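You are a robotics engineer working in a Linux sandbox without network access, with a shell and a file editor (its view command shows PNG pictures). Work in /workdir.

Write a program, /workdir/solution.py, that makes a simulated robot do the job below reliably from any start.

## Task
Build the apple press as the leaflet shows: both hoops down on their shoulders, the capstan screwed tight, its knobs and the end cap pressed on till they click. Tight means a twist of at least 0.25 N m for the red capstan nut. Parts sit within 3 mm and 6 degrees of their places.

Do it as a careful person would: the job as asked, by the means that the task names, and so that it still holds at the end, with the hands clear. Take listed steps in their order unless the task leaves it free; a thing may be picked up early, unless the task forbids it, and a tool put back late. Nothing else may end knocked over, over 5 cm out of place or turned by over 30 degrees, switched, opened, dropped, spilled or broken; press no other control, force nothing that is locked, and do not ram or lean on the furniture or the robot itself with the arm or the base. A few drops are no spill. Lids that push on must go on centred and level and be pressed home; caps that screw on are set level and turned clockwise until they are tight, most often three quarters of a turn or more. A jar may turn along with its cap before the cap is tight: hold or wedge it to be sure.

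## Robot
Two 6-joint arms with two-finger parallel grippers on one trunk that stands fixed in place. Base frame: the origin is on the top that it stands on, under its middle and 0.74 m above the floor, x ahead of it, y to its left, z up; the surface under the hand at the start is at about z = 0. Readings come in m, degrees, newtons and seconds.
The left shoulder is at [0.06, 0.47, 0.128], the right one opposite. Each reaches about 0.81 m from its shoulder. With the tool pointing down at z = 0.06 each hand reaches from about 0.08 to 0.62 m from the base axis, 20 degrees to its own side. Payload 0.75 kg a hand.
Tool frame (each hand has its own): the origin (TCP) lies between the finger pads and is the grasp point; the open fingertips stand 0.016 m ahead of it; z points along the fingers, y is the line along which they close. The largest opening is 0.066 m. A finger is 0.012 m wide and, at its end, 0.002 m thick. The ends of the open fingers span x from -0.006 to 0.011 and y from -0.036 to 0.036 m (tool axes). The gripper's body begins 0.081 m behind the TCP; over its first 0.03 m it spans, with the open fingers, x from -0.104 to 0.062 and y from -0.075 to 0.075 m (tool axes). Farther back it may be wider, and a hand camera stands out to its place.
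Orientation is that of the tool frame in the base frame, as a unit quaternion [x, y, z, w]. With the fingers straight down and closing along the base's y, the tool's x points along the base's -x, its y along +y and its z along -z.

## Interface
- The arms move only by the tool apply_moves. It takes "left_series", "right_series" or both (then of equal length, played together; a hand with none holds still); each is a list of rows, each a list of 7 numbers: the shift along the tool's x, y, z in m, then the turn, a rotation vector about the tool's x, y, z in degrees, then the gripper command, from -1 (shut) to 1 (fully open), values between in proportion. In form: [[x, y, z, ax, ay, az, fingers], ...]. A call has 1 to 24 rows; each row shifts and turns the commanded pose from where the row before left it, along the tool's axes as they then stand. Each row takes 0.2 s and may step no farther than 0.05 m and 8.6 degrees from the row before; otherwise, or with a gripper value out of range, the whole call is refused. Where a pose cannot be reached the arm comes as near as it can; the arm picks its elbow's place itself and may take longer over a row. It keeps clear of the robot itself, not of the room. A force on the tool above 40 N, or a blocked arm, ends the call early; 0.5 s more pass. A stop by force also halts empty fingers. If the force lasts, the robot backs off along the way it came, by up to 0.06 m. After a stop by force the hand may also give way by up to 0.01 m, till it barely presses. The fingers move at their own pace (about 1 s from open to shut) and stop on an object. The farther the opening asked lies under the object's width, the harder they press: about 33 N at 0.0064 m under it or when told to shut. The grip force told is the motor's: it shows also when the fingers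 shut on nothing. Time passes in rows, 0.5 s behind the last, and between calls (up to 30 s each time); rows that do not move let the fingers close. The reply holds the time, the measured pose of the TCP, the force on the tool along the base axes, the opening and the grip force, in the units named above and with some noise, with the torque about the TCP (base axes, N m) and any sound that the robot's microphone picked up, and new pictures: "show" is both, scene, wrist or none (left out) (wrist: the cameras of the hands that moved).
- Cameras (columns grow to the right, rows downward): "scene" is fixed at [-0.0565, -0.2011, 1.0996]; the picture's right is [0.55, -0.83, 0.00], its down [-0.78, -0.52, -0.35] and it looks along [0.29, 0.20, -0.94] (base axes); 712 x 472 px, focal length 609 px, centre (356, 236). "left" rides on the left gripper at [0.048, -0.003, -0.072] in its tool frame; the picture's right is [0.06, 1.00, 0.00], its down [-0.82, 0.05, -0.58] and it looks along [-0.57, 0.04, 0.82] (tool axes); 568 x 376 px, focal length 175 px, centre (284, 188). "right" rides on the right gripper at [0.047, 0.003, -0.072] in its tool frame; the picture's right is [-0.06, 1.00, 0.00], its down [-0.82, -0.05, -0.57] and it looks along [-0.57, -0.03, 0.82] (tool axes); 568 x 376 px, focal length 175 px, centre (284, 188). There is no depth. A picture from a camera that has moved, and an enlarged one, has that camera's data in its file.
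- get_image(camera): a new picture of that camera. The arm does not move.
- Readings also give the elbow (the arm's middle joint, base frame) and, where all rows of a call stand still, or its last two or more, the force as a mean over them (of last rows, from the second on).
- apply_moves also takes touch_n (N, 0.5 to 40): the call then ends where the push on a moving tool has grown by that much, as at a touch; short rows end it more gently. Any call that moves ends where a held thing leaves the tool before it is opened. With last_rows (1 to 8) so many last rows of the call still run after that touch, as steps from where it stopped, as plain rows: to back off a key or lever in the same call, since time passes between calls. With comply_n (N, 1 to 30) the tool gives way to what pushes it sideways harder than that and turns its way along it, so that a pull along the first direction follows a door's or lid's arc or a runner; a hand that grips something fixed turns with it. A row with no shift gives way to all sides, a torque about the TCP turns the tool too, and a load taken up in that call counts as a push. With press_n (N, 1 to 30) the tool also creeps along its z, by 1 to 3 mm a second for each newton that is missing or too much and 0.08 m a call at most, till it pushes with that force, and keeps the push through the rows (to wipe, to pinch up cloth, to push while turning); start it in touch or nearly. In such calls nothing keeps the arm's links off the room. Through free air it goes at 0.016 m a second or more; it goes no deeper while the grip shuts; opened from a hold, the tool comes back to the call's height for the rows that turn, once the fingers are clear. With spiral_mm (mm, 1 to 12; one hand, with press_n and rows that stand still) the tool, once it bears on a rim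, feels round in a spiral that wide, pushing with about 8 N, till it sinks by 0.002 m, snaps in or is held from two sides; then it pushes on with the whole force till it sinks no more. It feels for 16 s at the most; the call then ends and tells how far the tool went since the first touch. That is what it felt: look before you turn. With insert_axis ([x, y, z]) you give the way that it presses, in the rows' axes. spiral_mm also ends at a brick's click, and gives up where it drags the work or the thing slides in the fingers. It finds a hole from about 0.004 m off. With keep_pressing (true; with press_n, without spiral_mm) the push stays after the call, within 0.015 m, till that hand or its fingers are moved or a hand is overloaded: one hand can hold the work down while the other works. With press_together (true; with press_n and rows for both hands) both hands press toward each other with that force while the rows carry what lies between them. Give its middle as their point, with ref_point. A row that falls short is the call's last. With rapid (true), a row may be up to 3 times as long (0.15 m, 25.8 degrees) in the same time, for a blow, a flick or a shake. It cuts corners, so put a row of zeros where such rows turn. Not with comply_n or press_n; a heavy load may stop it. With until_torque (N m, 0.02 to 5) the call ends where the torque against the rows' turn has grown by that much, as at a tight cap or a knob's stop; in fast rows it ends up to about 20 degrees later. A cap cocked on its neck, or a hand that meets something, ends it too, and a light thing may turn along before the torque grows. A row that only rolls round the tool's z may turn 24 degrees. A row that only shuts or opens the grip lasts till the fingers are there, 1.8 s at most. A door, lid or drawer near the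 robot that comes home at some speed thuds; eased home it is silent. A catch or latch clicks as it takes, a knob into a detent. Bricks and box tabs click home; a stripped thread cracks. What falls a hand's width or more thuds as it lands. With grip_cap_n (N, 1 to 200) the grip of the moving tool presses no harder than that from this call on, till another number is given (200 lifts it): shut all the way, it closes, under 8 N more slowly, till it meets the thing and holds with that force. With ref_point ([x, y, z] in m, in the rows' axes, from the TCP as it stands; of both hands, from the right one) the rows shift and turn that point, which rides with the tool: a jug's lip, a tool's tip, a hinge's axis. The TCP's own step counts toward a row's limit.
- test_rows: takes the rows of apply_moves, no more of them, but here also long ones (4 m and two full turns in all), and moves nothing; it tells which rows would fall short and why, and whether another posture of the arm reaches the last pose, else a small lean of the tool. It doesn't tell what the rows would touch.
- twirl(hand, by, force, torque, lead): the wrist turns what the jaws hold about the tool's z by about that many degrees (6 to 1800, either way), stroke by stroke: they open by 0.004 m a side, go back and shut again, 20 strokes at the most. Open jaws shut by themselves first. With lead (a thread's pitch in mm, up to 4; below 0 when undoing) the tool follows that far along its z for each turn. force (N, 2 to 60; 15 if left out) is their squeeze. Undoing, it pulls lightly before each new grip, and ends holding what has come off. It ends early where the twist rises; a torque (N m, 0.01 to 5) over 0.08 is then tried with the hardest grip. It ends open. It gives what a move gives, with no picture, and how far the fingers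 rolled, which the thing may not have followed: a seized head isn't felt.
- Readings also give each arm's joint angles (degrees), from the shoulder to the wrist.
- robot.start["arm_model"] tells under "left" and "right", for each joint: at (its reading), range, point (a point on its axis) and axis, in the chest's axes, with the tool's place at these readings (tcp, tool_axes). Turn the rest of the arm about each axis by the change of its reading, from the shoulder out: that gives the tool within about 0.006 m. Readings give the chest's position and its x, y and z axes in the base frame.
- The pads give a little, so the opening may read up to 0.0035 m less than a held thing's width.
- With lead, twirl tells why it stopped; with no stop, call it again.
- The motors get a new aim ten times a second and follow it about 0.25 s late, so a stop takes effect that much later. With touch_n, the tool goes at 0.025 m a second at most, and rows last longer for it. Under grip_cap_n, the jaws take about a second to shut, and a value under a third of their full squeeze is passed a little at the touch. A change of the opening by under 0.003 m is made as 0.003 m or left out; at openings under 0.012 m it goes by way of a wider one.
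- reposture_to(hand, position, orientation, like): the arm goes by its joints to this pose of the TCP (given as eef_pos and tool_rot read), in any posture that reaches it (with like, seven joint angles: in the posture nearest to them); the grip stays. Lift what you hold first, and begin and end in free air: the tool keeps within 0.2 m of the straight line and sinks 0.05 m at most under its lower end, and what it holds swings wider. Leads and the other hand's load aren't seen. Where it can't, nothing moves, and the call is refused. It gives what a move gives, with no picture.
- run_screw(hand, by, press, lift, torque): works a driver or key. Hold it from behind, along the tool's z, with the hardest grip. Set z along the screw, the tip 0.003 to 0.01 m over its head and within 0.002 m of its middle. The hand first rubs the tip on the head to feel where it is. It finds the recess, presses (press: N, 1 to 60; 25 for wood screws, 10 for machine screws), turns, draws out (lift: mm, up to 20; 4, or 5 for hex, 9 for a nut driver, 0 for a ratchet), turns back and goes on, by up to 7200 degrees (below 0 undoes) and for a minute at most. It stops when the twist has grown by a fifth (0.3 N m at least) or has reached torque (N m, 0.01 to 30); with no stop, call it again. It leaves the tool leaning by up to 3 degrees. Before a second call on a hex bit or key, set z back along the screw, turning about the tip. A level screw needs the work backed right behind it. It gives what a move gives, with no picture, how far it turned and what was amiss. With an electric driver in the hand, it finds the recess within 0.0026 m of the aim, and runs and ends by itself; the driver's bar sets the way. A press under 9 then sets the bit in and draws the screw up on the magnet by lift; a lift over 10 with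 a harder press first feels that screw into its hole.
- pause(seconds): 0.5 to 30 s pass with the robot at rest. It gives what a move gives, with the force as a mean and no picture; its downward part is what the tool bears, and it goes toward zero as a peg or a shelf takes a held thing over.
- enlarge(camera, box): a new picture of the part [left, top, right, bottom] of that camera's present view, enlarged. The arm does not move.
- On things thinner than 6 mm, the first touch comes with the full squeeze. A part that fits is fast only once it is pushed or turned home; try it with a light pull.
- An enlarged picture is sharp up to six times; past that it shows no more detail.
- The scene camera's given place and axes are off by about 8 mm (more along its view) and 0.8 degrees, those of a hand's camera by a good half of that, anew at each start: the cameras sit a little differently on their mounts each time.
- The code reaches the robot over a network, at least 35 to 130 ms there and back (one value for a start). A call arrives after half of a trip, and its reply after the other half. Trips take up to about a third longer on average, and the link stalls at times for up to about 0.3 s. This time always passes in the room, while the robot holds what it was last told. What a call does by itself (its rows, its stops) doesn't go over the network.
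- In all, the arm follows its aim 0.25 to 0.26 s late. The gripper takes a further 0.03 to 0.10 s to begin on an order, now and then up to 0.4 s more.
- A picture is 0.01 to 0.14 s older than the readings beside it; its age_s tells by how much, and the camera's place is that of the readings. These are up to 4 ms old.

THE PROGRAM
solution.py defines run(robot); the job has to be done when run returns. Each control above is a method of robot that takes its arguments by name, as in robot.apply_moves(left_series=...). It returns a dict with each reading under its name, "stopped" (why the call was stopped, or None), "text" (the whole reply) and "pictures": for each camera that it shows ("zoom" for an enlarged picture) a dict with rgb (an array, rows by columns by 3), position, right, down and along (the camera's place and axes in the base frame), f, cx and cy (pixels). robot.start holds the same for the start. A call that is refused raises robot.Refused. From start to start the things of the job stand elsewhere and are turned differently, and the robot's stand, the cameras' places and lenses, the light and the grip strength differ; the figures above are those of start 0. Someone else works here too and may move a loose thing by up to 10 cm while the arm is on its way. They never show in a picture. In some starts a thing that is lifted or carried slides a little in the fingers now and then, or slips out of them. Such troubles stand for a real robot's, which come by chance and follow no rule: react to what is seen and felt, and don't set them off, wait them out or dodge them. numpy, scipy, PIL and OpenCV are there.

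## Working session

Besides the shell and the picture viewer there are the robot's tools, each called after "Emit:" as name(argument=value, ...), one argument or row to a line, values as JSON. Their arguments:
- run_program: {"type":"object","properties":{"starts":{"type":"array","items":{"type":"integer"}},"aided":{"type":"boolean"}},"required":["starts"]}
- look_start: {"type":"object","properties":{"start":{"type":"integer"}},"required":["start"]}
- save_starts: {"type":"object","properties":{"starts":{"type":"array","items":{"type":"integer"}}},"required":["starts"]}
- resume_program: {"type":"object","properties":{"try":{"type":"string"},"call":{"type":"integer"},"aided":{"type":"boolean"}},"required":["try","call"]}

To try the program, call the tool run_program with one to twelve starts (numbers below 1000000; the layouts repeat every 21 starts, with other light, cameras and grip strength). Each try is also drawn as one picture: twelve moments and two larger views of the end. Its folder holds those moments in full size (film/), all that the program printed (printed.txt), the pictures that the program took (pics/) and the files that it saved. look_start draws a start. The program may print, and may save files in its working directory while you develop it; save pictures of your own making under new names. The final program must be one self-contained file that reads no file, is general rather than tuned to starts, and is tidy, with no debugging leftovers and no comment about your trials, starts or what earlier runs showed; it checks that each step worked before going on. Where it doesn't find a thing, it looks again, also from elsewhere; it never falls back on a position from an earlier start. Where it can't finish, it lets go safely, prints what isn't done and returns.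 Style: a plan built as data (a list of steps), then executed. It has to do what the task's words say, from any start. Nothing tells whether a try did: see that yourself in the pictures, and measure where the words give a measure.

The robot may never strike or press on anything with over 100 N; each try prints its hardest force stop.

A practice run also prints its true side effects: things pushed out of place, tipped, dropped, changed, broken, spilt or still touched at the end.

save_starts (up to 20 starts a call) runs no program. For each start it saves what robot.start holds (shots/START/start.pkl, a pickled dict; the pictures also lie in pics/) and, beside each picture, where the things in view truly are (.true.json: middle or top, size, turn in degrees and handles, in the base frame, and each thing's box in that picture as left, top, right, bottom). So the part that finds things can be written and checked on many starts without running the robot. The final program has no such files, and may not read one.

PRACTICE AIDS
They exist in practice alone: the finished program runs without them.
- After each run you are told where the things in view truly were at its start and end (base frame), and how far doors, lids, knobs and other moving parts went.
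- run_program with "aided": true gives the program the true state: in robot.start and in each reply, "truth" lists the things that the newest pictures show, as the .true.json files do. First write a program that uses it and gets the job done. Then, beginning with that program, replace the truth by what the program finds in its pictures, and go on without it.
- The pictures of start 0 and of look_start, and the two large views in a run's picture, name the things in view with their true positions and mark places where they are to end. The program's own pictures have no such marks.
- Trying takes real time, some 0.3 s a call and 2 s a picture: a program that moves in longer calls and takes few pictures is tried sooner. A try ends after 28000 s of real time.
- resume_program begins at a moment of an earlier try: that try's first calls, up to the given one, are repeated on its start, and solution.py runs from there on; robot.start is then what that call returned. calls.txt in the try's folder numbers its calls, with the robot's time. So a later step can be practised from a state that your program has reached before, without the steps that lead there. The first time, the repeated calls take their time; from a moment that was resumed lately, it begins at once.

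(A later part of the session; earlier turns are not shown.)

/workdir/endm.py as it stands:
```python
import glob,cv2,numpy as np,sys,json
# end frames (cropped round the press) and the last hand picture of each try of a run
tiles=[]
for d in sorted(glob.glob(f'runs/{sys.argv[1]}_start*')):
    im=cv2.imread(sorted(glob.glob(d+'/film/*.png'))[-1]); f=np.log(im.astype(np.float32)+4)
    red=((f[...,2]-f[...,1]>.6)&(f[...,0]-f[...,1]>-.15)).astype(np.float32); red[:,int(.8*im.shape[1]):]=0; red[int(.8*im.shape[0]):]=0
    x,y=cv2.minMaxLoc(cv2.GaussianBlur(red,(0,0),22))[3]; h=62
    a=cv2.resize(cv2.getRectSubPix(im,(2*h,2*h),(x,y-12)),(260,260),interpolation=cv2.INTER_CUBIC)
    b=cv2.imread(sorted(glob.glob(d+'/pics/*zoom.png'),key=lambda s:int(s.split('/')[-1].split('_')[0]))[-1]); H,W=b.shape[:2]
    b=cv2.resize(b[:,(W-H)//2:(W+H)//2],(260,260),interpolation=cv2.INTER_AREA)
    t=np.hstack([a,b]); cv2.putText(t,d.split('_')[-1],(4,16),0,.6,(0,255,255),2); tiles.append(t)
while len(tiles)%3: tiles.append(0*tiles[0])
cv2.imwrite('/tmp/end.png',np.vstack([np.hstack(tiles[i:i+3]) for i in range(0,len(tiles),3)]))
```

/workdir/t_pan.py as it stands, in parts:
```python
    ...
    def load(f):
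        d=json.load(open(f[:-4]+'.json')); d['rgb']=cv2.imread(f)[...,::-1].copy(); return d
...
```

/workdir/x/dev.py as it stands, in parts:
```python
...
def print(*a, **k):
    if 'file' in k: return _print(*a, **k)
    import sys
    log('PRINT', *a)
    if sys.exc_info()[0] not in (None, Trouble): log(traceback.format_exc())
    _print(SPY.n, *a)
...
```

```bash
cd /workdir && cat src/20_fit.py src/00_head.py; cat x/dev.py | head -80; ls x
```

```text
# ---------------------------------------------------------------- pictures and model fitting

class Picture:
    """A camera picture; pose is the camera's frame (right, down, along) in the base frame."""

    def __init__(self, data, gain=1.0):
        self.smooth = cv2.GaussianBlur(np.minimum(np.float32(data['rgb']) * np.float32(gain), 255), (0, 0), 0.7)
        self.f, self.centre = data['f'], np.array([data['cx'], data['cy']]) - 0.5
        self.size = np.array(self.smooth.shape[1::-1])
        u, _, vt = np.linalg.svd(np.c_[data['right'], data['down'], data['along']])
        self.told = frame(u @ vt, data['position'])
        self.pose = self.told
        self.doubt = 1e-4       # how far off the camera's height may be
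        self.covers = []        # the robot's own meshes in view, with their poses in the camera's frame

    def shrunk(self, scale):
        small = copy.copy(self)
        small.smooth = cv2.resize(self.smooth, None, fx=scale, fy=scale, interpolation=cv2.INTER_AREA)
        small.f, small.centre = self.f * scale, (self.centre + 0.5) * scale - 0.5
        small.size = np.array(small.smooth.shape[1::-1])
        return small

    def pixels(self, points):
        """Where points of the camera's frame show."""
        return self.centre + self.f * points[..., :2] / np.maximum(points[..., 2:], 1e-3)

    def project(self, points):
        return self.pixels(carry(inv(self.pose), points))

    def span(self, length, points):
        """How many pixels a length takes up at the nearer ones of these points."""
        return length * self.f / max(np.percentile(carry(inv(self.pose), points)[:, 2], 25), 0.05)

    def inside(self, pixels, margin=0):
        return ((pixels >= margin) & (pixels <= self.size - 1 - margin)).all(-1)

    def on_plane(self, pixels, height=0.0):
        """The points at this height that show at the pixels."""
        rays = (np.asarray(pixels, float) - self.centre) / self.f @ self.pose[:3, :2].T + self.pose[:3, 2]
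        return self.pose[:3, 3] + rays * (height - self.pose[2, 3]) / np.minimum(rays[..., 2:], -1e-3)

    def sample(self, image, pixels):
        where = pixels.astype(np.float32)
        return cv2.remap(image, where[..., 0], where[..., 1], cv2.INTER_LINEAR, borderMode=cv2.BORDER_REPLICATE)


def facets(picture, mesh, pose):
    """A mesh's corners in the camera's frame, which faces are turned to it, and their shaded colours."""
    points = carry(pose, mesh.points)
    normals = mesh.normals @ pose[:3, :3].T
    front = (normals * points[mesh.faces[:, 0]]).sum(1) < 0
    return points, front, mesh.colours * (0.62 + 0.38 * normals @ picture.pose[2, :3])[:, None]


def fronts(picture, placed):
    """The triangles that these meshes, each with its pose, turn to the camera, and their colours."""
    triangles, colours = [], []
    for mesh, pose in placed:
        points, front, shades = facets(picture, mesh, pose)
        triangles.append(points[mesh.faces[front]])
        colours.append(shades[front])
    return np.vstack(triangles), np.vstack(colours)


def depths_behind(rays, triangles):
    """For each ray and triangle, the depth at which they meet (infinite where they don't)."""
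    weights = np.cross(np.roll(triangles, -1, 1), np.roll(triangles, -2, 1))
    weights /= np.minimum((weights[:, 0] * triangles[:, 0]).sum(1), -1e-18)[:, None, None]
    a, b, c = (rays.astype(np.float32) @ weights[:, k].T.astype(np.float32) for k in range(3))
    hit = (a >= 0) & (b >= 0) & (c >= 0)
    depths = np.full(a.shape, np.inf, np.float32)
    depths[hit] = 1 / np.maximum(a[hit] + b[hit] + c[hit], 1e-9)
    return depths


def thinned(chosen, most):
    """The places of at most so many of the chosen ones, evenly spread."""
    places = np.flatnonzero(chosen)
    return places[np.linspace(0, len(places) - 1, min(len(places), most)).astype(int)]


class Outline:
    """Points on the visible edges of a mesh, with the picture's edges that lie near each."""

    def __init__(self, picture, mesh, pose, blockers, reach, most=500):
        self.picture = picture
        points, front, shades = facets(picture, mesh, pose)
        seen = front[mesh.wings]
        chosen = np.flatnonzero(((seen[:, 0] != seen[:, 1]) | (mesh.sharp & seen[:, 0]))
                                & (points[mesh.edges, 2].min(1) > 0.005))
        ends = picture.pixels(points[mesh.edges[chosen]])
        lengths = np.minimum(np.linalg.norm(ends[:, 1] - ends[:, 0], axis=1), 600)
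        total = np.cumsum(lengths)
        marks = np.arange(1.0, lengths.sum(), 2.5)
        which = np.searchsorted(total, marks)
        edge, share = chosen[which], (1 - (total[which] - marks) / lengths[which])[:, None]
        spots = points[mesh.edges[edge, 0]] * (1 - share) + points[mesh.edges[edge, 1]] * share
        pixels = picture.pixels(spots)
        along = unit(ends[which, 1] - ends[which, 0])
        keep = thinned(picture.inside(pixels, 3), 3 * most)
        edge, share, spots, pixels, along = (v[keep] for v in (edge, share, spots, pixels, along))

        triangles, colours = fronts(picture, [(mesh, pose), *blockers])
        corners = picture.pixels(triangles)
        near = (corners.max(1) >= pixels.min(0, initial=1e9)).all(1) & (corners.min(1) <= pixels.max(0, initial=-1e9)).all(1)
        near[0] = True
        gaps = depths_behind(spots / spots[:, 2:], triangles[near]) - spots[:, 2:].astype(np.float32)
        keep = thinned(gaps.min(1) > -0.7 * MM, most)
        gaps[gaps < 0.7 * MM] = np.inf
        behind = np.where(np.isfinite(gaps.min(1))[:, None], colours[near][gaps.argmin(1)], COLOURS['table'])
        wings = mesh.wings[edge]
        left, right = (np.where(front[wings[:, k]][:, None], shades[wings[:, k]], behind) for k in (0, 1))
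        expected = np.where((front[wings[:, 0]] | front[wings[:, 1]])[:, None], right - left, 0)[keep]

        self.ends, self.share = mesh.edges[edge[keep]], share[keep]
        self.points = mesh.points[self.ends[:, 0]] * (1 - self.share) + mesh.points[self.ends[:, 1]] * self.share
        self.pixels, along = pixels[keep], along[keep]
        self.across = np.c_[-along[:, 1], along[:, 0]]
        self.worth = np.clip(np.linalg.norm(expected, axis=1) / 60, 0.15, 1)
        self.offsets, self.strengths = self._edges(along, expected, int(reach))

    def _edges(self, along, expected, reach, count=5):
        """The strongest steps of colour across each edge point; those that go the wrong way count little."""
        if not len(self.pixels):
            return np.zeros((0, count)), np.zeros((0, count))
        steps = np.arange(-reach - 2, reach + 3)
        line = self.pixels[:, None] + steps[:, None] * self.across[:, None]
        profile = sum(self.picture.sample(self.picture.smooth, line + k * along[:, None]) for k in (-1.2, 0, 1.2)) / 3
        slope = profile[:, 2:] - profile[:, :-2]
        size = np.linalg.norm(slope, axis=2)
        a, b, c = size[:, :-2], size[:, 1:-1], size[:, 2:]
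        agrees = (unit(slope[:, 1:-1]) * unit(expected)[:, None]).sum(2)
        contrast = b / (40 + profile[:, 2:-2].mean(2))
        strength = contrast ** 2 / (contrast ** 2 + 0.12 ** 2) * (b >= a) * (b > c)
        strength *= 1 - self.worth[:, None] * np.clip(0.55 - agrees, 0, 0.85)
        offset = steps[2:-2] + 0.5 * (a - c) / np.minimum(a - 2 * b + c, -1e-6)
        best = np.argsort(-strength, axis=1)[:, :count]
        return np.take_along_axis(np.clip(offset, -reach - 1, reach + 1), best, 1), np.take_along_axis(strength, best, 1)

    def moved(self, pose):
        """How far each point lies across its edge from where it was, with the mesh at this pose."""
        return ((self.picture.pixels(carry(pose, self.points)) - self.pixels) * self.across).sum(1)

    def match(self, moved, spread):
        """For each point, the offset of the edge that it belongs to, a weight, and how well it matches."""
        likely = self.strengths * np.exp(-0.5 * ((self.offsets - moved[:, None]) / spread) ** 2)
        total = likely.sum(1)
        target = (likely * self.offsets).sum(1) / np.maximum(total, 1e-9)
        return target, self.worth * total / (total + 0.15), np.minimum(total, 1)


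@dataclass
class Fit:
    x: np.ndarray
    covariance: np.ndarray
    scores: list
    counts: list

    @property
    def score(self):
        return np.dot(self.scores, self.counts) / max(sum(self.counts), 1)


def narrowing(widest, last=3):
    """Search widths, each at least a third of the one before."""
    return np.geomspace(max(widest, last), last, max(3, int(np.ceil(np.log(widest / last) / np.log(3))) + 1))


def fit(targets, poses_of, prior, reaches=(10, 4), start=None):
    """Finds the numbers x for which the meshes' edges lie best on those in the pictures.

    targets are (picture, mesh, blockers); poses_of(x) gives each mesh's pose in its camera's frame.
    prior holds the spreads (or the covariance) of x about zero; reaches are the search widths in pixels.
    """
    prior = np.asarray(prior, float)
    firmness = np.linalg.inv(np.diag(prior ** 2) if prior.ndim == 1 else prior)
    x = np.zeros(len(prior)) if start is None else np.array(start, float)
    for reach in reaches:
        outlines = [Outline(picture, mesh, pose, blockers, reach)
                    for (picture, mesh, blockers), pose in zip(targets, poses_of(x))]

        def moved(values):
            return [outline.moved(pose) for outline, pose in zip(outlines, poses_of(values))]

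        slopes = np.stack([np.concatenate(moved(x + 1e-5 * e)) for e in np.eye(len(x))], 1) / 1e-5
        for spread in np.geomspace(reach / 2, max(0.8, reach / 8), 9):
            now = moved(x)
            matches = [outline.match(offsets, spread) for outline, offsets in zip(outlines, now)]
            target, weight, _ = (np.concatenate(v) for v in zip(*matches))
            weighted = slopes.T * weight / (2.0 + spread) ** 2
            information = weighted @ slopes + firmness
            x = x + np.linalg.solve(information, weighted @ (target - np.concatenate(now)) - firmness @ x)
    counts = [outline.worth.sum() for outline in outlines]
    scores = [outline.match(offsets, 1.2)[2] @ outline.worth / max(count, 1e-9)
              for outline, offsets, count in zip(outlines, moved(x), counts)]
    return Fit(x, np.linalg.inv(information), scores, counts)

"""Builds the apple press of the leaflet with two arms.

Every part is found by fitting its model to the pictures. The hand's camera then steers each
grasp and each insertion, because the arms' own readings are some degrees off.
"""
import contextlib
import copy
import functools
import itertools
from collections.abc import Callable
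from dataclasses import dataclass, field, replace

import cv2
import numpy as np
from numpy.linalg import inv
from scipy.ndimage import minimum_filter1d
from scipy.optimize import least_squares
from scipy.spatial import cKDTree
from scipy.spatial.transform import Rotation

cv2.setNumThreads(1)

MM = 0.001
DEG = np.pi / 180
X, Y, Z = np.eye(3)


# ---------------------------------------------------------------- poses (4 x 4 matrices)

def unit(v):
    return v / np.maximum(np.linalg.norm(v, axis=-1, keepdims=True), 1e-12)


def frame(rotation=None, position=(0, 0, 0)):
    pose = np.eye(4)
    if rotation is not None:
        pose[:3, :3] = rotation
    pose[:3, 3] = position
    return pose


def shift(x=0.0, y=0.0, z=0.0):
    return frame(None, (x, y, z))


def turn(vector):
    return frame(cv2.Rodrigues(np.array(vector, float))[0])


def twist(six):
    """The pose that shifts by the first three numbers and turns by the last three."""
    return frame(turn(six[3:])[:3, :3], six[:3])


def rotvec(pose):
    return Rotation.from_matrix(pose[:3, :3]).as_rotvec()


def six_of(pose):
    return np.r_[pose[:3, 3], rotvec(pose)]


def carry(pose, points):
    return np.asarray(points) @ pose[:3, :3].T + pose[:3, 3]


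def yaw_of(pose):
    return np.arctan2(pose[1, 0], pose[0, 0])


def wrap(angle, period=2 * np.pi):
    return (angle + period / 2) % period - period / 2


def flat(x, y, yaw=0.0, z=0.0):
    return shift(x, y, z) @ turn(yaw * Z)


def about(point, move):
    return shift(*point) @ move @ shift(*-np.asarray(point))


def turn_onto(a, b):
    """The smallest turn that takes direction a to direction b."""
    axis = np.cross(a, b)
    return turn(unit(axis) * np.arctan2(np.linalg.norm(axis), np.dot(a, b)))


# ======================= development harness (not part of the final program)
import os, pickle, time, traceback, base64
np.set_printoptions(precision=2, suppress=True, linewidth=220)
KINDS = {k.name: k for k in LOOSE + [PAN, LEAFLET, RACK, STAND]}
STATE = None
Picture.rgb = property(lambda s: s.smooth.astype(np.uint8))
class Spy:
    def __init__(s, robot, calls=0):
        s.r, s.start, s.Refused, s.n, s.t = robot, robot.start, robot.Refused, calls, robot.start['time']
        global SPY; SPY = s; os.makedirs('dbg', exist_ok=True)
    def __getattr__(s, name):
        def call(**k):
            r = getattr(s.r, name)(**k); s.n += 1; s.t = r.get('time', s.t); s.last = r
            if name not in ('enlarge', 'get_image'):
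                hs = [h for h in ('left', 'right') if h + '_series' in k] or [k.get('hand', 'left')]; h = hs[0]
                o = {a: (np.round(b, 3).tolist() if isinstance(b, (list, float)) else b) for a, b in k.items() if 'series' not in a and name != 'reposture_to'}
                extra = [l for l in r['text'].split('\n') if not l.startswith(('left_', 'right_', 'time', 'chest', 'left joints', 'right joints'))]
                log(f"  {name[:5]} {'+'.join(x[0] for x in hs)} n={len(k.get(h + '_series', []))} {o or ''} p={np.array(r[h + '_eef_pos']) * 1000} F={np.array(r.get(h + '_mean force', r[h + '_ft_force']))} T={np.array(r[h + '_ft_torque'])} o={r[h + '_opening'] * 1000:.1f} {' '.join(extra)[:300]}")
            return r
        return call
def log(*a):
    with open('log.txt', 'a') as f: print(f'{SPY.n} {SPY.t:.0f}s', *a, file=f)
def overlay(name, pic, items, note=''):
    k = min(1, 1100 / pic.size[0]); im = cv2.resize(pic.rgb, None, fx=k, fy=k, interpolation=cv2.INTER_AREA)
    for mesh, pose, bl in items:
        o = Outline(pic, mesh, pose, bl, 3, most=400); m = o.match(np.zeros(len(o.pixels)), 1.2)[2]
        for p, v in zip(o.pixels, m):
            u, w = np.round((p + .5) * k - .5).astype(int); im[w, u] = (0, 255, 0) if v > .3 else (0, 120, 255)
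    cv2.putText(im, f'{SPY.n} {name} {note}', (4, 14), 0, .5, (255, 255, 0), 1, 16)
    cv2.imwrite(f'dbg/{SPY.n:04d}_{name}.jpg', im[..., ::-1], [1, 93])
def fmt(pose): s = six_of(pose); return f'{s[:3] / MM}{s[3:] / DEG}'
_sight, _gauge, _review = Cell.sight, Cell.gauge, Cell.review
def sight_(s, arm, pic, thing, *a, **k):
    t0, p0 = arm.tool(), thing.pose; r = _sight(s, arm, pic, thing, *a, **k)
    log(f'sight {thing.kind.name} {r:.2f} tool moved {(arm.tool() - t0)[:3, 3] / MM} {rotvec(arm.tool() @ inv(t0)) / DEG} thing {(thing.pose - p0)[:2, 3] / MM} {wrap(yaw_of(thing.pose) - yaw_of(p0)) / DEG:.1f}')
    items = [(thing.kind.mesh, inv(pic.pose) @ thing.pose, pic.covers + s.blockers(pic, thing.middle, thing))]
    if arm.load: items.append((*pic.covers[1], pic.covers[:1]))
    overlay('sight', pic, items, f'{r:.2f}'); return r
def gauge_(s, arm, pic, *a, **k):
    p0 = arm.load.pose; r = _gauge(s, arm, pic, *a, **k)
    log(f'gauge {arm.load.kind.name} {r:.2f} {fmt(shift(*-PAD) @ arm.load.pose @ inv(p0) @ shift(*PAD))}')
    overlay('gauge', pic, [(*pic.covers[1], pic.covers[:1])], f'{r:.2f}'); return r
def review_(s, pic, *a, **k):
    was = {t: t.pose for t in s.loose}; _review(s, pic, *a, **k)
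    log('review: lost', [(t.kind.name, (t.middle * 1000).round().tolist()) for t in was if t not in s.loose], 'new', [(t.kind.name, round(float(t.rating), 2), (t.middle * 1000).round().tolist()) for t in s.loose if t not in was],
        'moved', np.array([np.linalg.norm((t.pose - was[t])[:3, 3]) / MM for t in was if t.pose is not was[t]]).round(), 'missing', [k.name for k in s.missing()])
    overlay('review', pic, [(t.kind.mesh, inv(pic.pose) @ t.pose, pic.covers) for t in s.things() if t.kind is not STAND and pic.inside(pic.project(t.middle)) and carry(inv(pic.pose), t.middle)[2] > .06])
Cell.sight, Cell.gauge, Cell.review = sight_, gauge_, review_
_reconsider = Cell.reconsider
def reconsider_(s, pic, thing):
    r = _reconsider(s, pic, thing); log(f'reconsider {thing.kind.name} {r} {fmt(thing.pose)} xup {thing.pose[2, 0]:.1f}'); return r
Cell.reconsider = reconsider_
_examine = Cell.examine
def examine_(s, arm, thing, *a, **k):
    r = _examine(s, arm, thing, *a, **k)
    log(f'examine {thing.kind.name} {r.rating:.2f} moved {fmt(inv(thing.pose) @ r.pose)} at {fmt(inv(s.pan.pose) @ r.pose)}')
    pic = s.last_shot; overlay('examine', pic, [(thing.kind.mesh, inv(pic.pose) @ r.pose, pic.covers + s.blockers(pic, thing.middle, thing))], f'{r.rating:.2f}'); return r
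_shoot = Cell.shoot
def shoot_(s, arm, *a, **k):
    s.last_shot = _shoot(s, arm, *a, **k); os.makedirs('rec', exist_ok=True); save(s, arm.side, 'rec/'); return s.last_shot
Cell.examine, Cell.shoot = examine_, shoot_
_send = Arm.send
def send_(s, *a, **k):
    r = _send(s, *a, **k)
    if True:
        P = s.nominal(s.joints + 1e-5 * np.eye(7, 6)); J = np.array([np.r_[(p - P[6])[:3, 3], rotvec(p @ inv(P[6]))] for p in P[:6]]) / 1e-5
        with open('kp.txt', 'a') as f: print(SPY.n, int(s.side == 'right') + 2 * s.adrift, *s.joints, *(s.aim - s.joints), *(J @ np.r_[s.force, s.torque]), file=f)
    return r
Arm.send = send_
_follow = Arm.follow
def follow_(s, path, *a, **k):
    r = _follow(s, path, *a, **k); log(f'    miss {(s.tool(path[-1]) - s.tool())[:3, 3] / MM} q {(path[-1] - s.joints) / DEG} at {(s.joints / DEG).round()}'); return r
Arm.follow = follow_
def pack(v):
    if isinstance(v, Lag): return {'lag': dict(vars(v))}
    if isinstance(v, Thing): return ('thing', v.kind.name, v.pose, v.rating)
    return [pack(u) for u in v] if isinstance(v, list) else v
def unpack(v):
dev.py
e1.py
e10.py
e11.py
e12.py
e2.py
e3.py
e4.py
e40.py
e41.py
e42.py
e43.py
e44.py
e46.py
e47.py
e48.py
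e49.py
e5.py
e50.py
e51.py
e52.py
e6.py
e7.py
e8.py
e9.py
logdata.py
play.py
```

```bash
cd /workdir && python3 endm.py 058 >/dev/null 2>&1; ls -la /tmp/end.png; sort -k8 -n /tmp/pan2.txt | awk '{print $NF}' | sort -n | sed -n '1,4p;87,200p' | tr '\n' ' '
```

```text
-rw-r--r-- 1 agent agent 2265623 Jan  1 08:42 /tmp/end.png
-26 -26 -22 -21 19 19 21 23 
```

View /tmp/end.png

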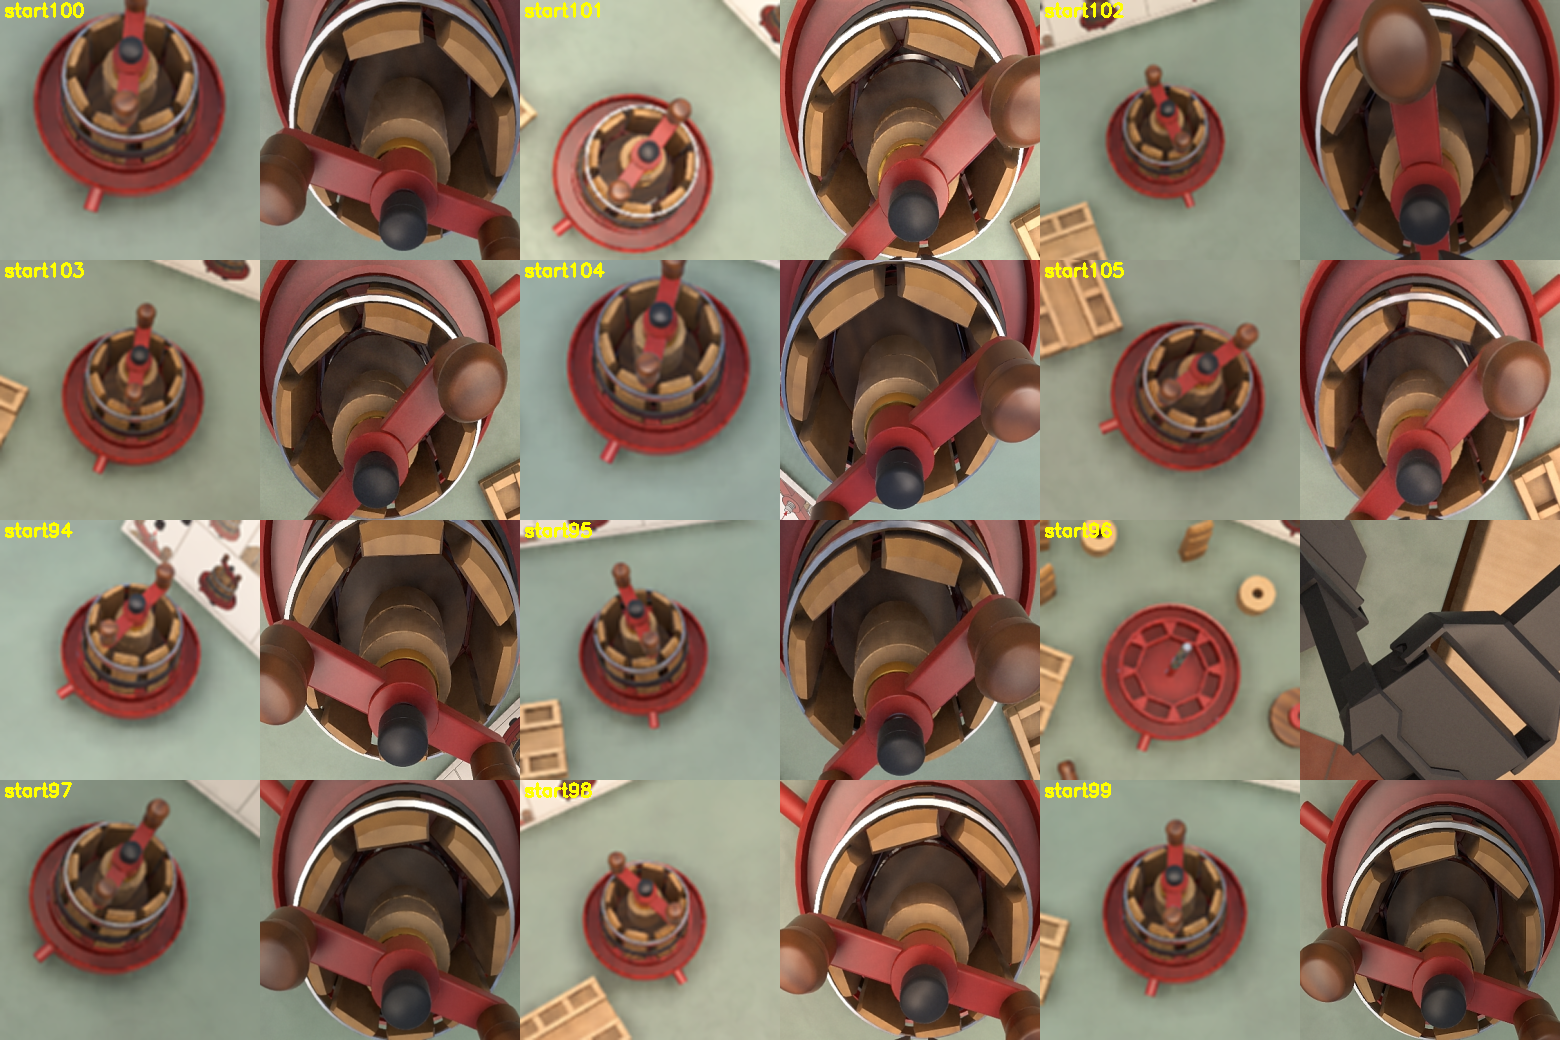

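```bash
cd /workdir && cat src/50_space.py; grep -n "def strain" -A22 src/55_ways.py; grep -n "^PAN\b\|^PAN =\|def pan_mesh" -A14 src/25_parts.py | head -60; sed -n '80,200p' x/dev.py; cat x/e52.py; nproc
```

```text
# ---------------------------------------------------------------- room to move

PARTS_TOP, LEAFLET_TOP = 0.115, 0.255       # no loose part is higher than the one, nothing at all than the other


@functools.lru_cache(maxsize=None)
def hand_spheres(opening):
    """Spheres (x, y, z, radius) in the tool's frame that enclose the fingers, the gripper and its cameras."""
    half, spheres = opening / MM / 2, []
    for side in (1, -1):
        for back in (1, 4, 8, 13, 19, 26, 34, 43, 53, 64, 76, 88):
            radius = min(0.5 + 0.178 * back, 13)
            for x in np.linspace(-1.9 - 0.343 * back + radius, 8.4 + 0.195 * back - radius, 4 if back < 30 else 3):
                spheres.append((x, side * (half + 0.092 * back + radius), 14.7 - back, 1.12 * radius))
        spheres += [(22, side * (half + 16), -52, 16), (-86, side * 12, -108, 25)]
        spheres += [(x, side * y, -101, 22) for x in (-15, 15) for y in (12, 32, max(half + 22, 40))]
    spheres += [(48, 0, -85, 18), (35, 0, -105, 22), (-50, 0, -118, 26), (0, 0, -130, 36), (0, 0, -165, 38), (0, 0, -200, 42)]
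    return np.array(spheres) * MM


def arm_spheres(arm, joints, opening, load=None):
    """The middles (for each row of joints) and the radii of spheres round the forearm, the hand and its load."""
    spheres = hand_spheres(round(opening, 3))
    if load:
        points = carry(load.pose, load.kind.skin[::max(1, len(load.kind.skin) // 160)])
        spheres = np.vstack([spheres, np.c_[points, np.full(len(points), MM)]])
    tools = arm.tool(np.atleast_2d(joints))
    elbows, wrists, _ = arm.links(joints)
    middles = spheres[:, :3] @ tools[:, :3, :3].transpose(0, 2, 1) + tools[:, None, :3, 3]
    forearm = wrists[:, None] + np.linspace(0.12, 1, 7)[:, None] * (elbows - wrists)[:, None]
    return np.concatenate([middles, forearm], 1), np.r_[spheres[:, 3], np.full(7, 0.042)]


class Space:
    """What an arm has to keep clear of: the bench, these things and its own upper arm."""
    FAR = 0.04

    def __init__(self, things, more=(), floor=0.0):
        self.tree = cKDTree(np.vstack([*(carry(thing.pose, thing.kind.skin) for thing in things), *more]))
        self.floor = floor

    def room(self, arm, joints, opening, load=None):
        """For each row of joints, the least distance to an obstacle and the height of the lowest point."""
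        middles, radii = arm_spheres(arm, joints, opening, load)
        distances = middles[..., 2] - self.floor + 0.005 * (radii < 0.003)
        for group in (radii < 0.012, radii >= 0.012):
            nearest = self.tree.query(middles[:, group], distance_upper_bound=self.FAR + radii[group].max())[0]
            distances[:, group] = np.minimum(distances[:, group], nearest)
        upper = arm.links(joints)[0] - arm.shoulder
        offsets = middles[:, :-7] - arm.shoulder
        along = np.clip((offsets * upper[:, None]).sum(2) / (upper ** 2).sum(1, keepdims=True), 0, 1)
        own = np.linalg.norm(offsets - along[..., None] * upper[:, None], axis=2) - 0.045
        distances[:, :-7] = np.minimum(distances[:, :-7], own)
        return np.minimum((distances - radii).min(1), self.FAR), (middles[..., 2] - radii).min(1)

    def gaps(self, arm, joints, opening, load=None):
        """The least distance to an obstacle for each row of joints; under zero where they aren't allowed."""
        joints = np.atleast_2d(joints)
        allowed = arm.allows(joints)
        return np.where(allowed, self.room(arm, np.where(allowed[:, None], joints, USUAL), opening, load)[0], -1.0)

    def route(self, arm, goal, height):
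        """Rows of joints that take the arm to the goal; it draws up and in to get round things and over this height."""
        hops = np.radians([[0, -lift, fold, 0, 0, 0]
                           for lift, fold in ((0, 0), (5, 0), (10, 0), (16, 4), (24, 6), (36, 16), (48, 22))])
        if not arm.allows(goal, -3 * DEG):
            raise Trouble('a place is out of reach')
        best = None
        for first, last in sorted(itertools.product(range(len(hops)), repeat=2), key=sum):
            path = dense([arm.joints, *np.clip([arm.joints + hops[first], goal + hops[last]], LOWEST, HIGHEST), goal])
            gaps, heights = self.room(arm, path, max(arm.opening, arm.fingers), arm.load)
            places = arm.nominal(path)[:, :3, 3]
            gone = np.r_[0, np.cumsum(np.linalg.norm(np.diff(places, axis=0), axis=1))]

            def surplus(values, level, slope):
                ramps = np.minimum(values[0] + slope * gone, values[-1] + slope * (gone[-1] - gone))
                return (values - np.minimum(level, ramps)).min()

            spare = min(surplus(gaps, 0.024, 0.2) + 0.002, 0.2 * (surplus(heights, height, 0.6) + 0.008))
            if surplus(gaps, 0.009, 0.05) > -0.002 and (best is None or spare > best[0]):
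                best = spare, path, gaps
                if spare >= 0:
                    break
        if best is None:
            raise Trouble('there is no free way')
        return paced(arm, *best[1:])


def dense(corners):
    """Joint angles along straight lines between the corners, about a centimetre of the hand's way apart."""
    path = [corners[0]]
    for a, b in zip(corners, corners[1:]):
        path += list(np.linspace(a, b, int(np.ceil(np.abs(b - a) @ [45, 45, 45, 20, 20, 11])) + 1)[1:])
    return np.array(path + path[-1:] * (len(path) < 2))


def paced(arm, path, gaps):
    """Rows along a path: short where little room is left, and shorter still at the start and the end."""
    poses = arm.nominal(path)
    shifts = np.linalg.norm(np.diff(poses[:, :3, 3], axis=0), axis=1)
    turns = Rotation.from_matrix(poses[:-1, :3, :3].transpose(0, 2, 1) @ poses[1:, :3, :3]).magnitude()
    pace = np.clip(0.3 + minimum_filter1d(gaps, 5)[1:] / 0.03, 0.3, 1)
    rows = np.maximum(np.maximum(shifts / 0.036, turns / (7.5 * DEG)) / pace, np.abs(np.diff(path, axis=0)).max(1) / (12 * DEG))
    total = np.r_[0, np.cumsum(rows + 1e-9)]
    steps = np.minimum(1, 0.35 * (1 + np.minimum(np.arange(int(total[-1]) + 3), np.arange(int(total[-1]) + 3)[::-1])))
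    marks = np.cumsum(steps) * total[-1] / steps.sum()
    return np.stack([np.interp(marks, total, column) for column in path.T], 1)
41:def strain(arm, poses):
42-    """How awkward each pose is for the arm, and how like one that failed; infinite where it has no reach to spare."""
43-    joints = arm.joints_for(poses.reshape(-1, 4, 4))
44-    _, lift, elbow, roll, wrist, spin = joints.T / DEG
45-    cost = ((np.maximum(50 - elbow, 0) / 16) ** 2 + (np.maximum(40 - wrist, 0) / 20) ** 2 + (np.maximum(wrist - 105, 0) / 12) ** 2
46-            + (roll / 110) ** 2 + (spin / 170) ** 4 + (np.maximum(lift - 50, 0) / 12) ** 2)
47-    for failure in arm.failures:
48-        cost += 2.5 * np.exp(-(((poses.reshape(-1, 4, 4) - failure) / [0.6, 0.6, 0.6, 0.08]) ** 2).sum((1, 2)))
49-    return np.where(arm.allows(joints, 3 * DEG) & (elbow > 28), cost, np.inf).reshape(poses.shape[:-2])
50-
51-
52-def handy(tools):
53-    """Whether the fingers point downward and close along a level line."""
54-    return (np.abs(tools[..., 2, 1]) < 0.2) & (tools[..., 2, 2] < -0.3)
55-
56-
57-def cramp(gap, least=0.003):
58-    """What it costs to have only this much room."""
59-    return np.inf if gap < least else 2 * max(0, 1 - (gap - least) / 0.008) ** 2
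60-
61-
62-def cheapest(costs, finish, bound=np.inf):
63-    """The best of the choices that finish gives; it only adds to their costs, so the dear ones needn't be tried."""
8:def pan_mesh():
9-    solids = [lathe('red', [(88, 19), (91.7, 21.7), (91.7, 38.8), (87.6, 38.8), (87.6, FLOOR), (69.8, FLOOR), (69.8, RIM),
10-                            (66.2, RIM), (66.2, FLOOR), (5.5, FLOOR), (5.5, 69)], sides=40),
11-              lathe('steel', [(5.9, 69), (5.9, 164), (4.8, SPINDLE_TOP)], sides=16),
12-              lathe('red', [(6.7, 88), (6.7, 112)], pose=shift(z=27) @ turn(-90 * DEG * Y), sides=16)]
13-    for k in range(8):
14-        solids.append(box('red', (42.5, 45.3), (-17.3, 17.3), (FLOOR, RIM), turn(k * 45 * DEG * Z)))
15-        solids.append(prism('red', [(43.6, 0), (64.4, -8.6), (64.4, 8.6)], FLOOR, 41.9, turn((k + 0.5) * 45 * DEG * Z)))
16-    return Mesh(*solids)
17-
18-
19-def stave_mesh():
20-    """Its origin is the foot of the flat face, and x points out of the basket."""
21-    def ring(radius, z, half=16.05, face=0.0):
22-        back = [(np.sqrt(radius ** 2 - y ** 2) - BASKET, y, z) for y in np.linspace(-half, half, 5)]
--
142:PAN = Kind('pan', pan_mesh(), 'red', turns=1)
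143-LEAFLET = Kind('leaflet', Mesh(box('paper', (0, 298), (-210, 210), (0, 1), turn(-59 * DEG * Y))), 'pale', turns=1)
144-RACK = Kind('rack', rack_mesh(), 'wood', turns=2)
145-DRAIN = Kind('drain plate', Mesh(lathe('steel', [(7.4, 0), (40.8, 0), (40.8, 3), (12.8, 3), (12.8, 18), (7.4, 18)], True)),
146-             'pale', grasps=grasps((0, 0, 12.5), 25.6, blind=0.8))
147-STAVE = Kind('stave', stave_mesh(), 'wood', 8, 1, tips=((90, 0), (-90, 0), (0, -90), (0, 95.5)),
148-             grasps=grasps((5.5, 0, 83), 11, (90, -90)) + grasps((4.5, 0, 83), 32.1, (0, 180), penalty=1.5),
149-             low_grasps=grasps((7.5, 0, 60), 15, (90, -90), ACROSS) + grasps((9, 0, 60), 32.1, (0, 180), ACROSS)
150-             + grasps((5, 0, 60), 32.1, (0, 180), ACROSS))
151-BLACK_HOOP = Kind('black hoop', Mesh(tube('black', 62, 65, 0, 18, 48)), 'black', grasps=grasps((0, 63.5, 13), 3, (0, 180)))
152-SILVER_HOOP = Kind('silver hoop', Mesh(tube('steel', 58, 60.7, 0, 13, 48)), 'pale', grasps=grasps((0, 59.3, 8.5), 2.7, (0, 180)))
153-PRESS_PLATE = Kind('press plate', Mesh(tube('ply', 7, 40.4, 0, 16), tube('red', 7, 17.8, 16, 28)), 'wood',
154-                   trim='red', grasps=grasps((0, 0, 24), 35.6, blind=0.8))
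155-BLOCK = Kind('block', Mesh(tube('beech', 6.9, 24, 0, 28)), 'wood', 2, tips=((0, 90),),
156-             grasps=grasps((0, 0, 20), 48), low_grasps=grasps((0, 0, 15), 48, leans=ACROSS) + endwise((0, 0, 14), 28))
def unpack(v):
    if isinstance(v, dict) and 'lag' in v: l = Lag(); vars(l).update(v['lag']); return l
    if isinstance(v, tuple) and len(v) == 4 and isinstance(v[0], str) and v[0] == 'thing': return Thing(KINDS[v[1]], v[2], v[3])
    return [unpack(u) for u in v] if isinstance(v, list) else v
def save(cell, tag, where=''):
    st = dict(n=SPY.n, tag=tag, cell={k: pack(v) for k, v in vars(cell).items() if k not in ('robot', 'arms', 'last_shot')},
              arms=[{k: pack(v) for k, v in vars(a).items() if k not in ('robot', 'lens', 'reply')} for a in cell.arms],
              pics={a.side: dict(f=a.lens.f, cx=a.lens.centre[0] + .5, cy=a.lens.centre[1] + .5, size=a.lens.size) for a in cell.arms})
    pickle.dump(st, open(f'{where}state_{SPY.n:04d}.pkl', 'wb'))
    if not where: log('=====', tag)
def restore(robot, st):
    cell = Cell.__new__(Cell); cell.robot = robot; vars(cell).update({k: unpack(v) for k, v in st['cell'].items()}); cell.arms = []; vars(cell).setdefault('gain', 1); cell.bench = cell.fixed[0]
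    for d in st['arms']:
        a = Arm.__new__(Arm); a.failures = []; a.gain = 1; vars(a).update({k: unpack(v) for k, v in d.items()}); a.robot = robot; p = st['pics'][a.side]
        a.lens = Picture(dict(p, rgb=np.zeros((*p['size'][::-1], 3), np.uint8), right=X, down=Y, along=Z, position=0 * X)); cell.arms.append(a)
    return cell
def opening(robot):
    """The cell, fresh or restored."""
    if STATE:
        st = pickle.loads(base64.b64decode(STATE)); cell = restore(Spy(robot, st['n']), st)
        for a in cell.arms: a.read(robot.start); vars(a).setdefault('sighted', None)
        return cell
    cell = Cell(Spy(robot)); cell.begin(); log('errors', *[f'{a.errors[:6] / DEG} {a.errors[6:9] / MM} {a.errors[12:15] / MM} {a.errors[15:] / DEG} lag {(a.lag.sizes.T / DEG).round(2).tolist()}' for a in cell.arms])
    save(cell, 'begun'); return cell
def snap(cell, name='snap', size=0.13, z=0.08):
    pic = Picture(cell.robot.get_image(camera='scene')['pictures']['scene']); pic.pose = pic.told @ cell.askew
    c = pic.project(cell.pan.pose[:3, 3] + z * Z); h = np.array([1.5, 1]) * size * pic.f / 1.05
    r = cell.robot.enlarge(camera='scene', box=np.clip(np.r_[c - h, c + h], 0, np.r_[pic.size, pic.size]).tolist())
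    cv2.imwrite(f'dbg/{SPY.n:04d}_{name}.jpg', r['pictures']['zoom']['rgb'][..., ::-1], [1, 93])
    if 'truth' in r: log('truth', [(t['name'][:9], np.round(carry(inv(cell.pan.pose), t['centre']) * 1000).tolist(), t['tilt']) for t in r['truth'] if np.linalg.norm((t['centre'] - cell.pan.pose[:3, 3])[:2]) < .1 and ('stave' not in t['name'] or abs(t['centre'][2] - .075) > .001) and 'pan' not in t['name']])
_print = print
def print(*a, **k):
    if 'file' in k: return _print(*a, **k)
    import sys
    log('PRINT', *a)
    if sys.exc_info()[0] not in (None, Trouble): log(traceback.format_exc())
    _print(SPY.n, *a)
for _n in ('line_up', 'feel_in', 'insert', 'drape'):
    def _w(f, n):
        def g(s, *a, **k):
            r = f(s, *a, **k); log(n, r, s.offset() / MM, 'tilt', rotvec(inv(s.place) @ s.arm.tool() @ s.arm.load.pose) / DEG, 'drop', s.choice.drop, s.choice.door); return r
        return g
    setattr(Placing, _n, _w(getattr(Placing, _n), _n))
for _s in PLAN: _s.put = getattr(Placing, _s.put.__name__)
_take = take
def take(cell, arm, thing, grasp):
    log('TAKE', arm.side, thing.kind.name, fmt(thing.pose), 'tool z', (thing.pose @ grasp.pose)[:3, 2], 'w', grasp.width); return _take(cell, arm, thing, grasp)
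_clear = clear_hands
def clear_hands(cell):
    save(cell, 'clearing'); _clear(cell); snap(cell)
def experiment(cell):
    try:
        for step in PLAN[len(cell.built):]:
            perform(cell, step); save(cell, step.title + ' done')
        print('BUILT')
    finally:
        clear_hands(cell)
def run(robot):
    try:
        experiment(opening(robot))
    except Exception as e:
        log(traceback.format_exc()); print('EXC', repr(e)[:200])
    log('cpu', time.process_time())


def experiment(cell):
    arm = cell.arms[0]; arm.source = shift(z=-0.027) @ arm.tool(); cell.arms[1].source = None
    clear_hands(cell)
    perform(cell, PLAN[len(cell.built)]); snap(cell); clear_hands(cell); print('DONE', len(cell.built))
2
```

```bash
cd /workdir && sed -n 1,130p src/30_arm.py; ls runs/058_start96 shots | head -40; python3 - <<'E'
import json,glob
r=[]
for f in sorted(glob.glob('shots/*/pics/*scene.true.json')+glob.glob('shots/*/*scene.true.json')):
    d=json.load(open(f)); d=d if isinstance(d,list) else d.get('things',d)
    for t in d:
        if 'pan' in t['name']: r.append((f.split('/')[1],t.get('middle') or t.get('top')))
print(r)
E
```

```text
# ---------------------------------------------------------------- arms

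WIDEST, EMPTY = 0.066, 0.0007       # openings: the largest, and one at which the fingers hold nothing
UPPER_ARM, FOREARM, HAND = np.array([0.06, 0, 0.3]), 0.3, 0.2
LOWEST = np.radians([-168, -98, 19, -160, 12, -168])
HIGHEST = np.radians([168, 66, 170, 160, 121, 168])
STIFFNESS = np.array([90, 250, 260, 50, 100, 35])     # N m to a radian
USUAL, PARKED = np.radians([0, 15, 75, 0, 80, 0]), np.radians([-25, -22, 101, 0, 101, 0])


class Trouble(Exception):
    """A step didn't work out; it may be tried again."""


def misreading(joints, errors):
    """How far the joints truly stand from their readings."""
    return errors[:6] + errors[15:21] * np.sin(joints) + errors[21:] * np.cos(joints)


class Lag:
    """How far each joint stays behind its aim: by its weight, by friction, and by a rest that holds only nearby."""

    def __init__(self):
        self.sizes = np.radians([[0, 0.22, 0], [-0.92, 0.58, 0], [-0.35, 0.5, 0],
                                 [0.58, 0.19, 0], [-0.26, 0.19, 0], [0, 0.33, 0]])
        self.doubts = np.array([np.diag(np.maximum(0.3 * row, 0.1 * DEG) ** 2) for row in np.abs(self.sizes)])

    @staticmethod
    def terms(joints, ways):
        weight, rubbing = np.ones(6), np.ones(6)
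        weight[1] = (np.sin(joints[1] + 0.2) + np.sin(joints[1] + joints[2])) / 1.17
        weight[3] = np.sin(joints[3]) * np.sin(joints[4]) * np.sin(joints[1] + joints[2])
        rubbing[1] = 0.1 + 0.9 * abs(weight[1])
        return np.c_[weight, ways * rubbing, np.ones(6)]

    def at(self, joints, ways):
        return (self.terms(joints, ways) * self.sizes).sum(1)

    def forget(self, moved):
        kept = np.exp(-moved / (30 * DEG))
        self.sizes[:, 2] *= kept
        self.doubts *= np.outer([1, 1, kept], [1, 1, kept])
        self.doubts[:, 2, 2] += (1.03 - kept ** 2) * (0.15 * DEG) ** 2

    def learn(self, joints, ways, behind, chosen):
        errors = behind - self.at(joints, ways)
        stretched = np.array([0, 0.5, 1, 0, 0.5, 0]) * 0.03 * DEG / np.sin(joints[2] / 2 - 0.1) ** 1.5
        noise = np.array([0.11, 0.11, 0.11, 0.11, 0.11, 0.15]) * DEG + stretched
        for k in np.flatnonzero(chosen & (np.abs(errors) < 1.2 * DEG)):
            terms = self.terms(joints, ways)[k]
            gain = self.doubts[k] @ terms / (terms @ self.doubts[k] @ terms + noise[k] ** 2)
            self.sizes[k] += gain * errors[k]
            self.doubts[k] -= np.outer(gain, terms @ self.doubts[k])


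class Arm:
    """One arm. Joints are those that it reads; poses are true ones, as far as errors is known."""

    def __init__(self, robot, side):
        self.robot, self.side = robot, side
        self.sign = 1 if side == 'right' else -1
        self.shoulder = np.array([0.06, -0.47 * self.sign, 0.128])
        self.errors = np.zeros(27)      # joint offsets, the camera's place on the hand, the base's shift, the joints' waves
        self.nudge = np.eye(4)          # what the last look found to be left of the error
        self.sighted = None             # the joints at that look
        self.load = None                # the thing that it holds, with its pose in the tool's frame
        self.source = None              # the tool's pose at which it took that thing
        self.lag, self.adrift = Lag(), True     # adrift: the motors' aim is only roughly known
        self.fingers = WIDEST
        self.failures = []              # the tool's poses at which the present step went wrong
        self.clicks = 0                 # how many were heard while it moved
        self.read(robot.start)
        self.aim = self.joints
        first = Picture(robot.start['pictures'][side])
        self.lens, self.gain, self.mount = first, gain_for(first), inv(self.nominal(self.joints)) @ first.told

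    @property
    def parked(self):
        return np.abs(self.joints - PARKED).max() < 4 * DEG

    def links(self, joints):
        """The elbow, the wrist and the tool's pose for each row of joint angles."""
        q = np.atleast_2d(joints) * [self.sign, 1, 1, self.sign, 1, self.sign]
        fore = Rotation.from_euler('ZY', np.c_[q[:, 0], q[:, 1] + q[:, 2]])
        elbow = self.shoulder + Rotation.from_euler('ZY', q[:, :2]).apply(UPPER_ARM)
        wrist = elbow + fore.apply(FOREARM * Z)
        tool = np.tile(np.eye(4), (len(q), 1, 1))
        tool[:, :3, :3] = (fore * Rotation.from_euler('ZYZ', q[:, 3:])).as_matrix()
        tool[:, :3, 3] = wrist + HAND * tool[:, :3, 2]
        return elbow, wrist, tool

    def nominal(self, joints):
        tools = self.links(joints)[2]
        return tools if np.ndim(joints) > 1 else tools[0]

    def solve(self, poses):
        """The joint angles for nominal poses; NaN where the arm is too short."""
        reach = poses[..., :3, 3] - HAND * poses[..., :3, 2] - self.shoulder
        upper, bend = np.linalg.norm(UPPER_ARM), np.arctan2(UPPER_ARM[0], UPPER_ARM[2])
        cosine = ((reach ** 2).sum(-1) - upper ** 2 - FOREARM ** 2) / (2 * upper * FOREARM)
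        elbow = np.arccos(np.clip(cosine, -1, 1))
        swing = np.arctan2(reach[..., 1], reach[..., 0])
        lift = (np.arctan2(np.hypot(reach[..., 0], reach[..., 1]), reach[..., 2]) - bend
                - np.arctan2(FOREARM * np.sin(elbow), upper + FOREARM * np.cos(elbow)))
        fore = Rotation.from_euler('ZY', np.stack([swing, lift + elbow + bend], -1)).as_matrix()
        m = np.swapaxes(fore, -1, -2) @ poses[..., :3, :3]
        q = np.stack([swing, lift, elbow + bend, np.arctan2(m[..., 1, 2], m[..., 0, 2]),
                      np.arccos(np.clip(m[..., 2, 2], -1, 1)), np.arctan2(m[..., 2, 1], -m[..., 2, 0])], -1)
        return np.where(cosine[..., None] < 1, q * [self.sign, 1, 1, self.sign, 1, self.sign], np.nan)

    def tool(self, joints=None, errors=None):
        joints, errors = self.joints if joints is None else joints, self.errors if errors is None else errors
        return self.nudge @ shift(*errors[12:15]) @ self.nominal(joints + misreading(joints, errors))

    def camera(self, joints=None, errors=None):
        errors = self.errors if errors is None else errors
        return self.tool(joints, errors) @ twist(errors[6:12]) @ self.mount

    def joints_for(self, poses):
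        true = self.solve(inv(self.nudge @ shift(*self.errors[12:15])) @ poses)
        return true - misreading(true - misreading(true, self.errors), self.errors)

    @staticmethod
    def allows(joints, spare=0.0):
        """Whether the joints lie in their ranges with this much to spare."""
        return ((joints > LOWEST + spare) & (joints < HIGHEST - spare)).all(-1)

    def read(self, reply):
runs/058_start96:
calls.txt
film
film.png
pics
printed.txt
solution.py

shots:
0
1
10
1000
1001
1002
1003
1004
1005
1006
1007
1008
1009
1010
1011
1012
1013
1014
1015
1016
1017
1018
1019
1020
1021
1022
1023
1024
1025
1026
1027
[('0', None), ('1', None), ('10', None), ('1000', None), ('1001', None), ('1002', None), ('1003', None), ('1004', None), ('1005', None), ('1006', None), ('1007', None), ('1008', None), ('1009', None), ('1010', None), ('1011', None), ('1012', None), ('1013', None), ('1014', None), ('1015', None), ('1016', None), ('1017', None), ('1018', None), ('1019', None), ('1020', None), ('1021', None), ('1022', None), ('1023', None), ('1024', None), ('1025', None), ('1026', None), ('1027', None), ('1028', None), ('1029', None), ('1030', None), ('1031', None), ('1032', None), ('1033', None), ('1034', None), ('1035', None), ('1036', None), ('1037', None), ('1038', None), ('1039', None), ('1040', None), ('1041', None), ('1042', None), ('1043', None), ('1044', None), ('1045', None), ('1046', None), ('1047', None), ('1048', None), ('1049', None), ('1050', None), ('1051', None), ('1052', None), ('1053', None), ('1054', None), ('1055', None), ('1056', None), ('1057', None), ('1058', None), ('11', None), ('12', None), ('13', None), ('14', None), ('15', None), ('16', None), ('17', None), ('18', None), ('19', None), ('2', None), ('28', None), ('3', None), ('4', None), ('5', None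), ('6', None), ('7', None), ('8', None), ('9', None)]
```

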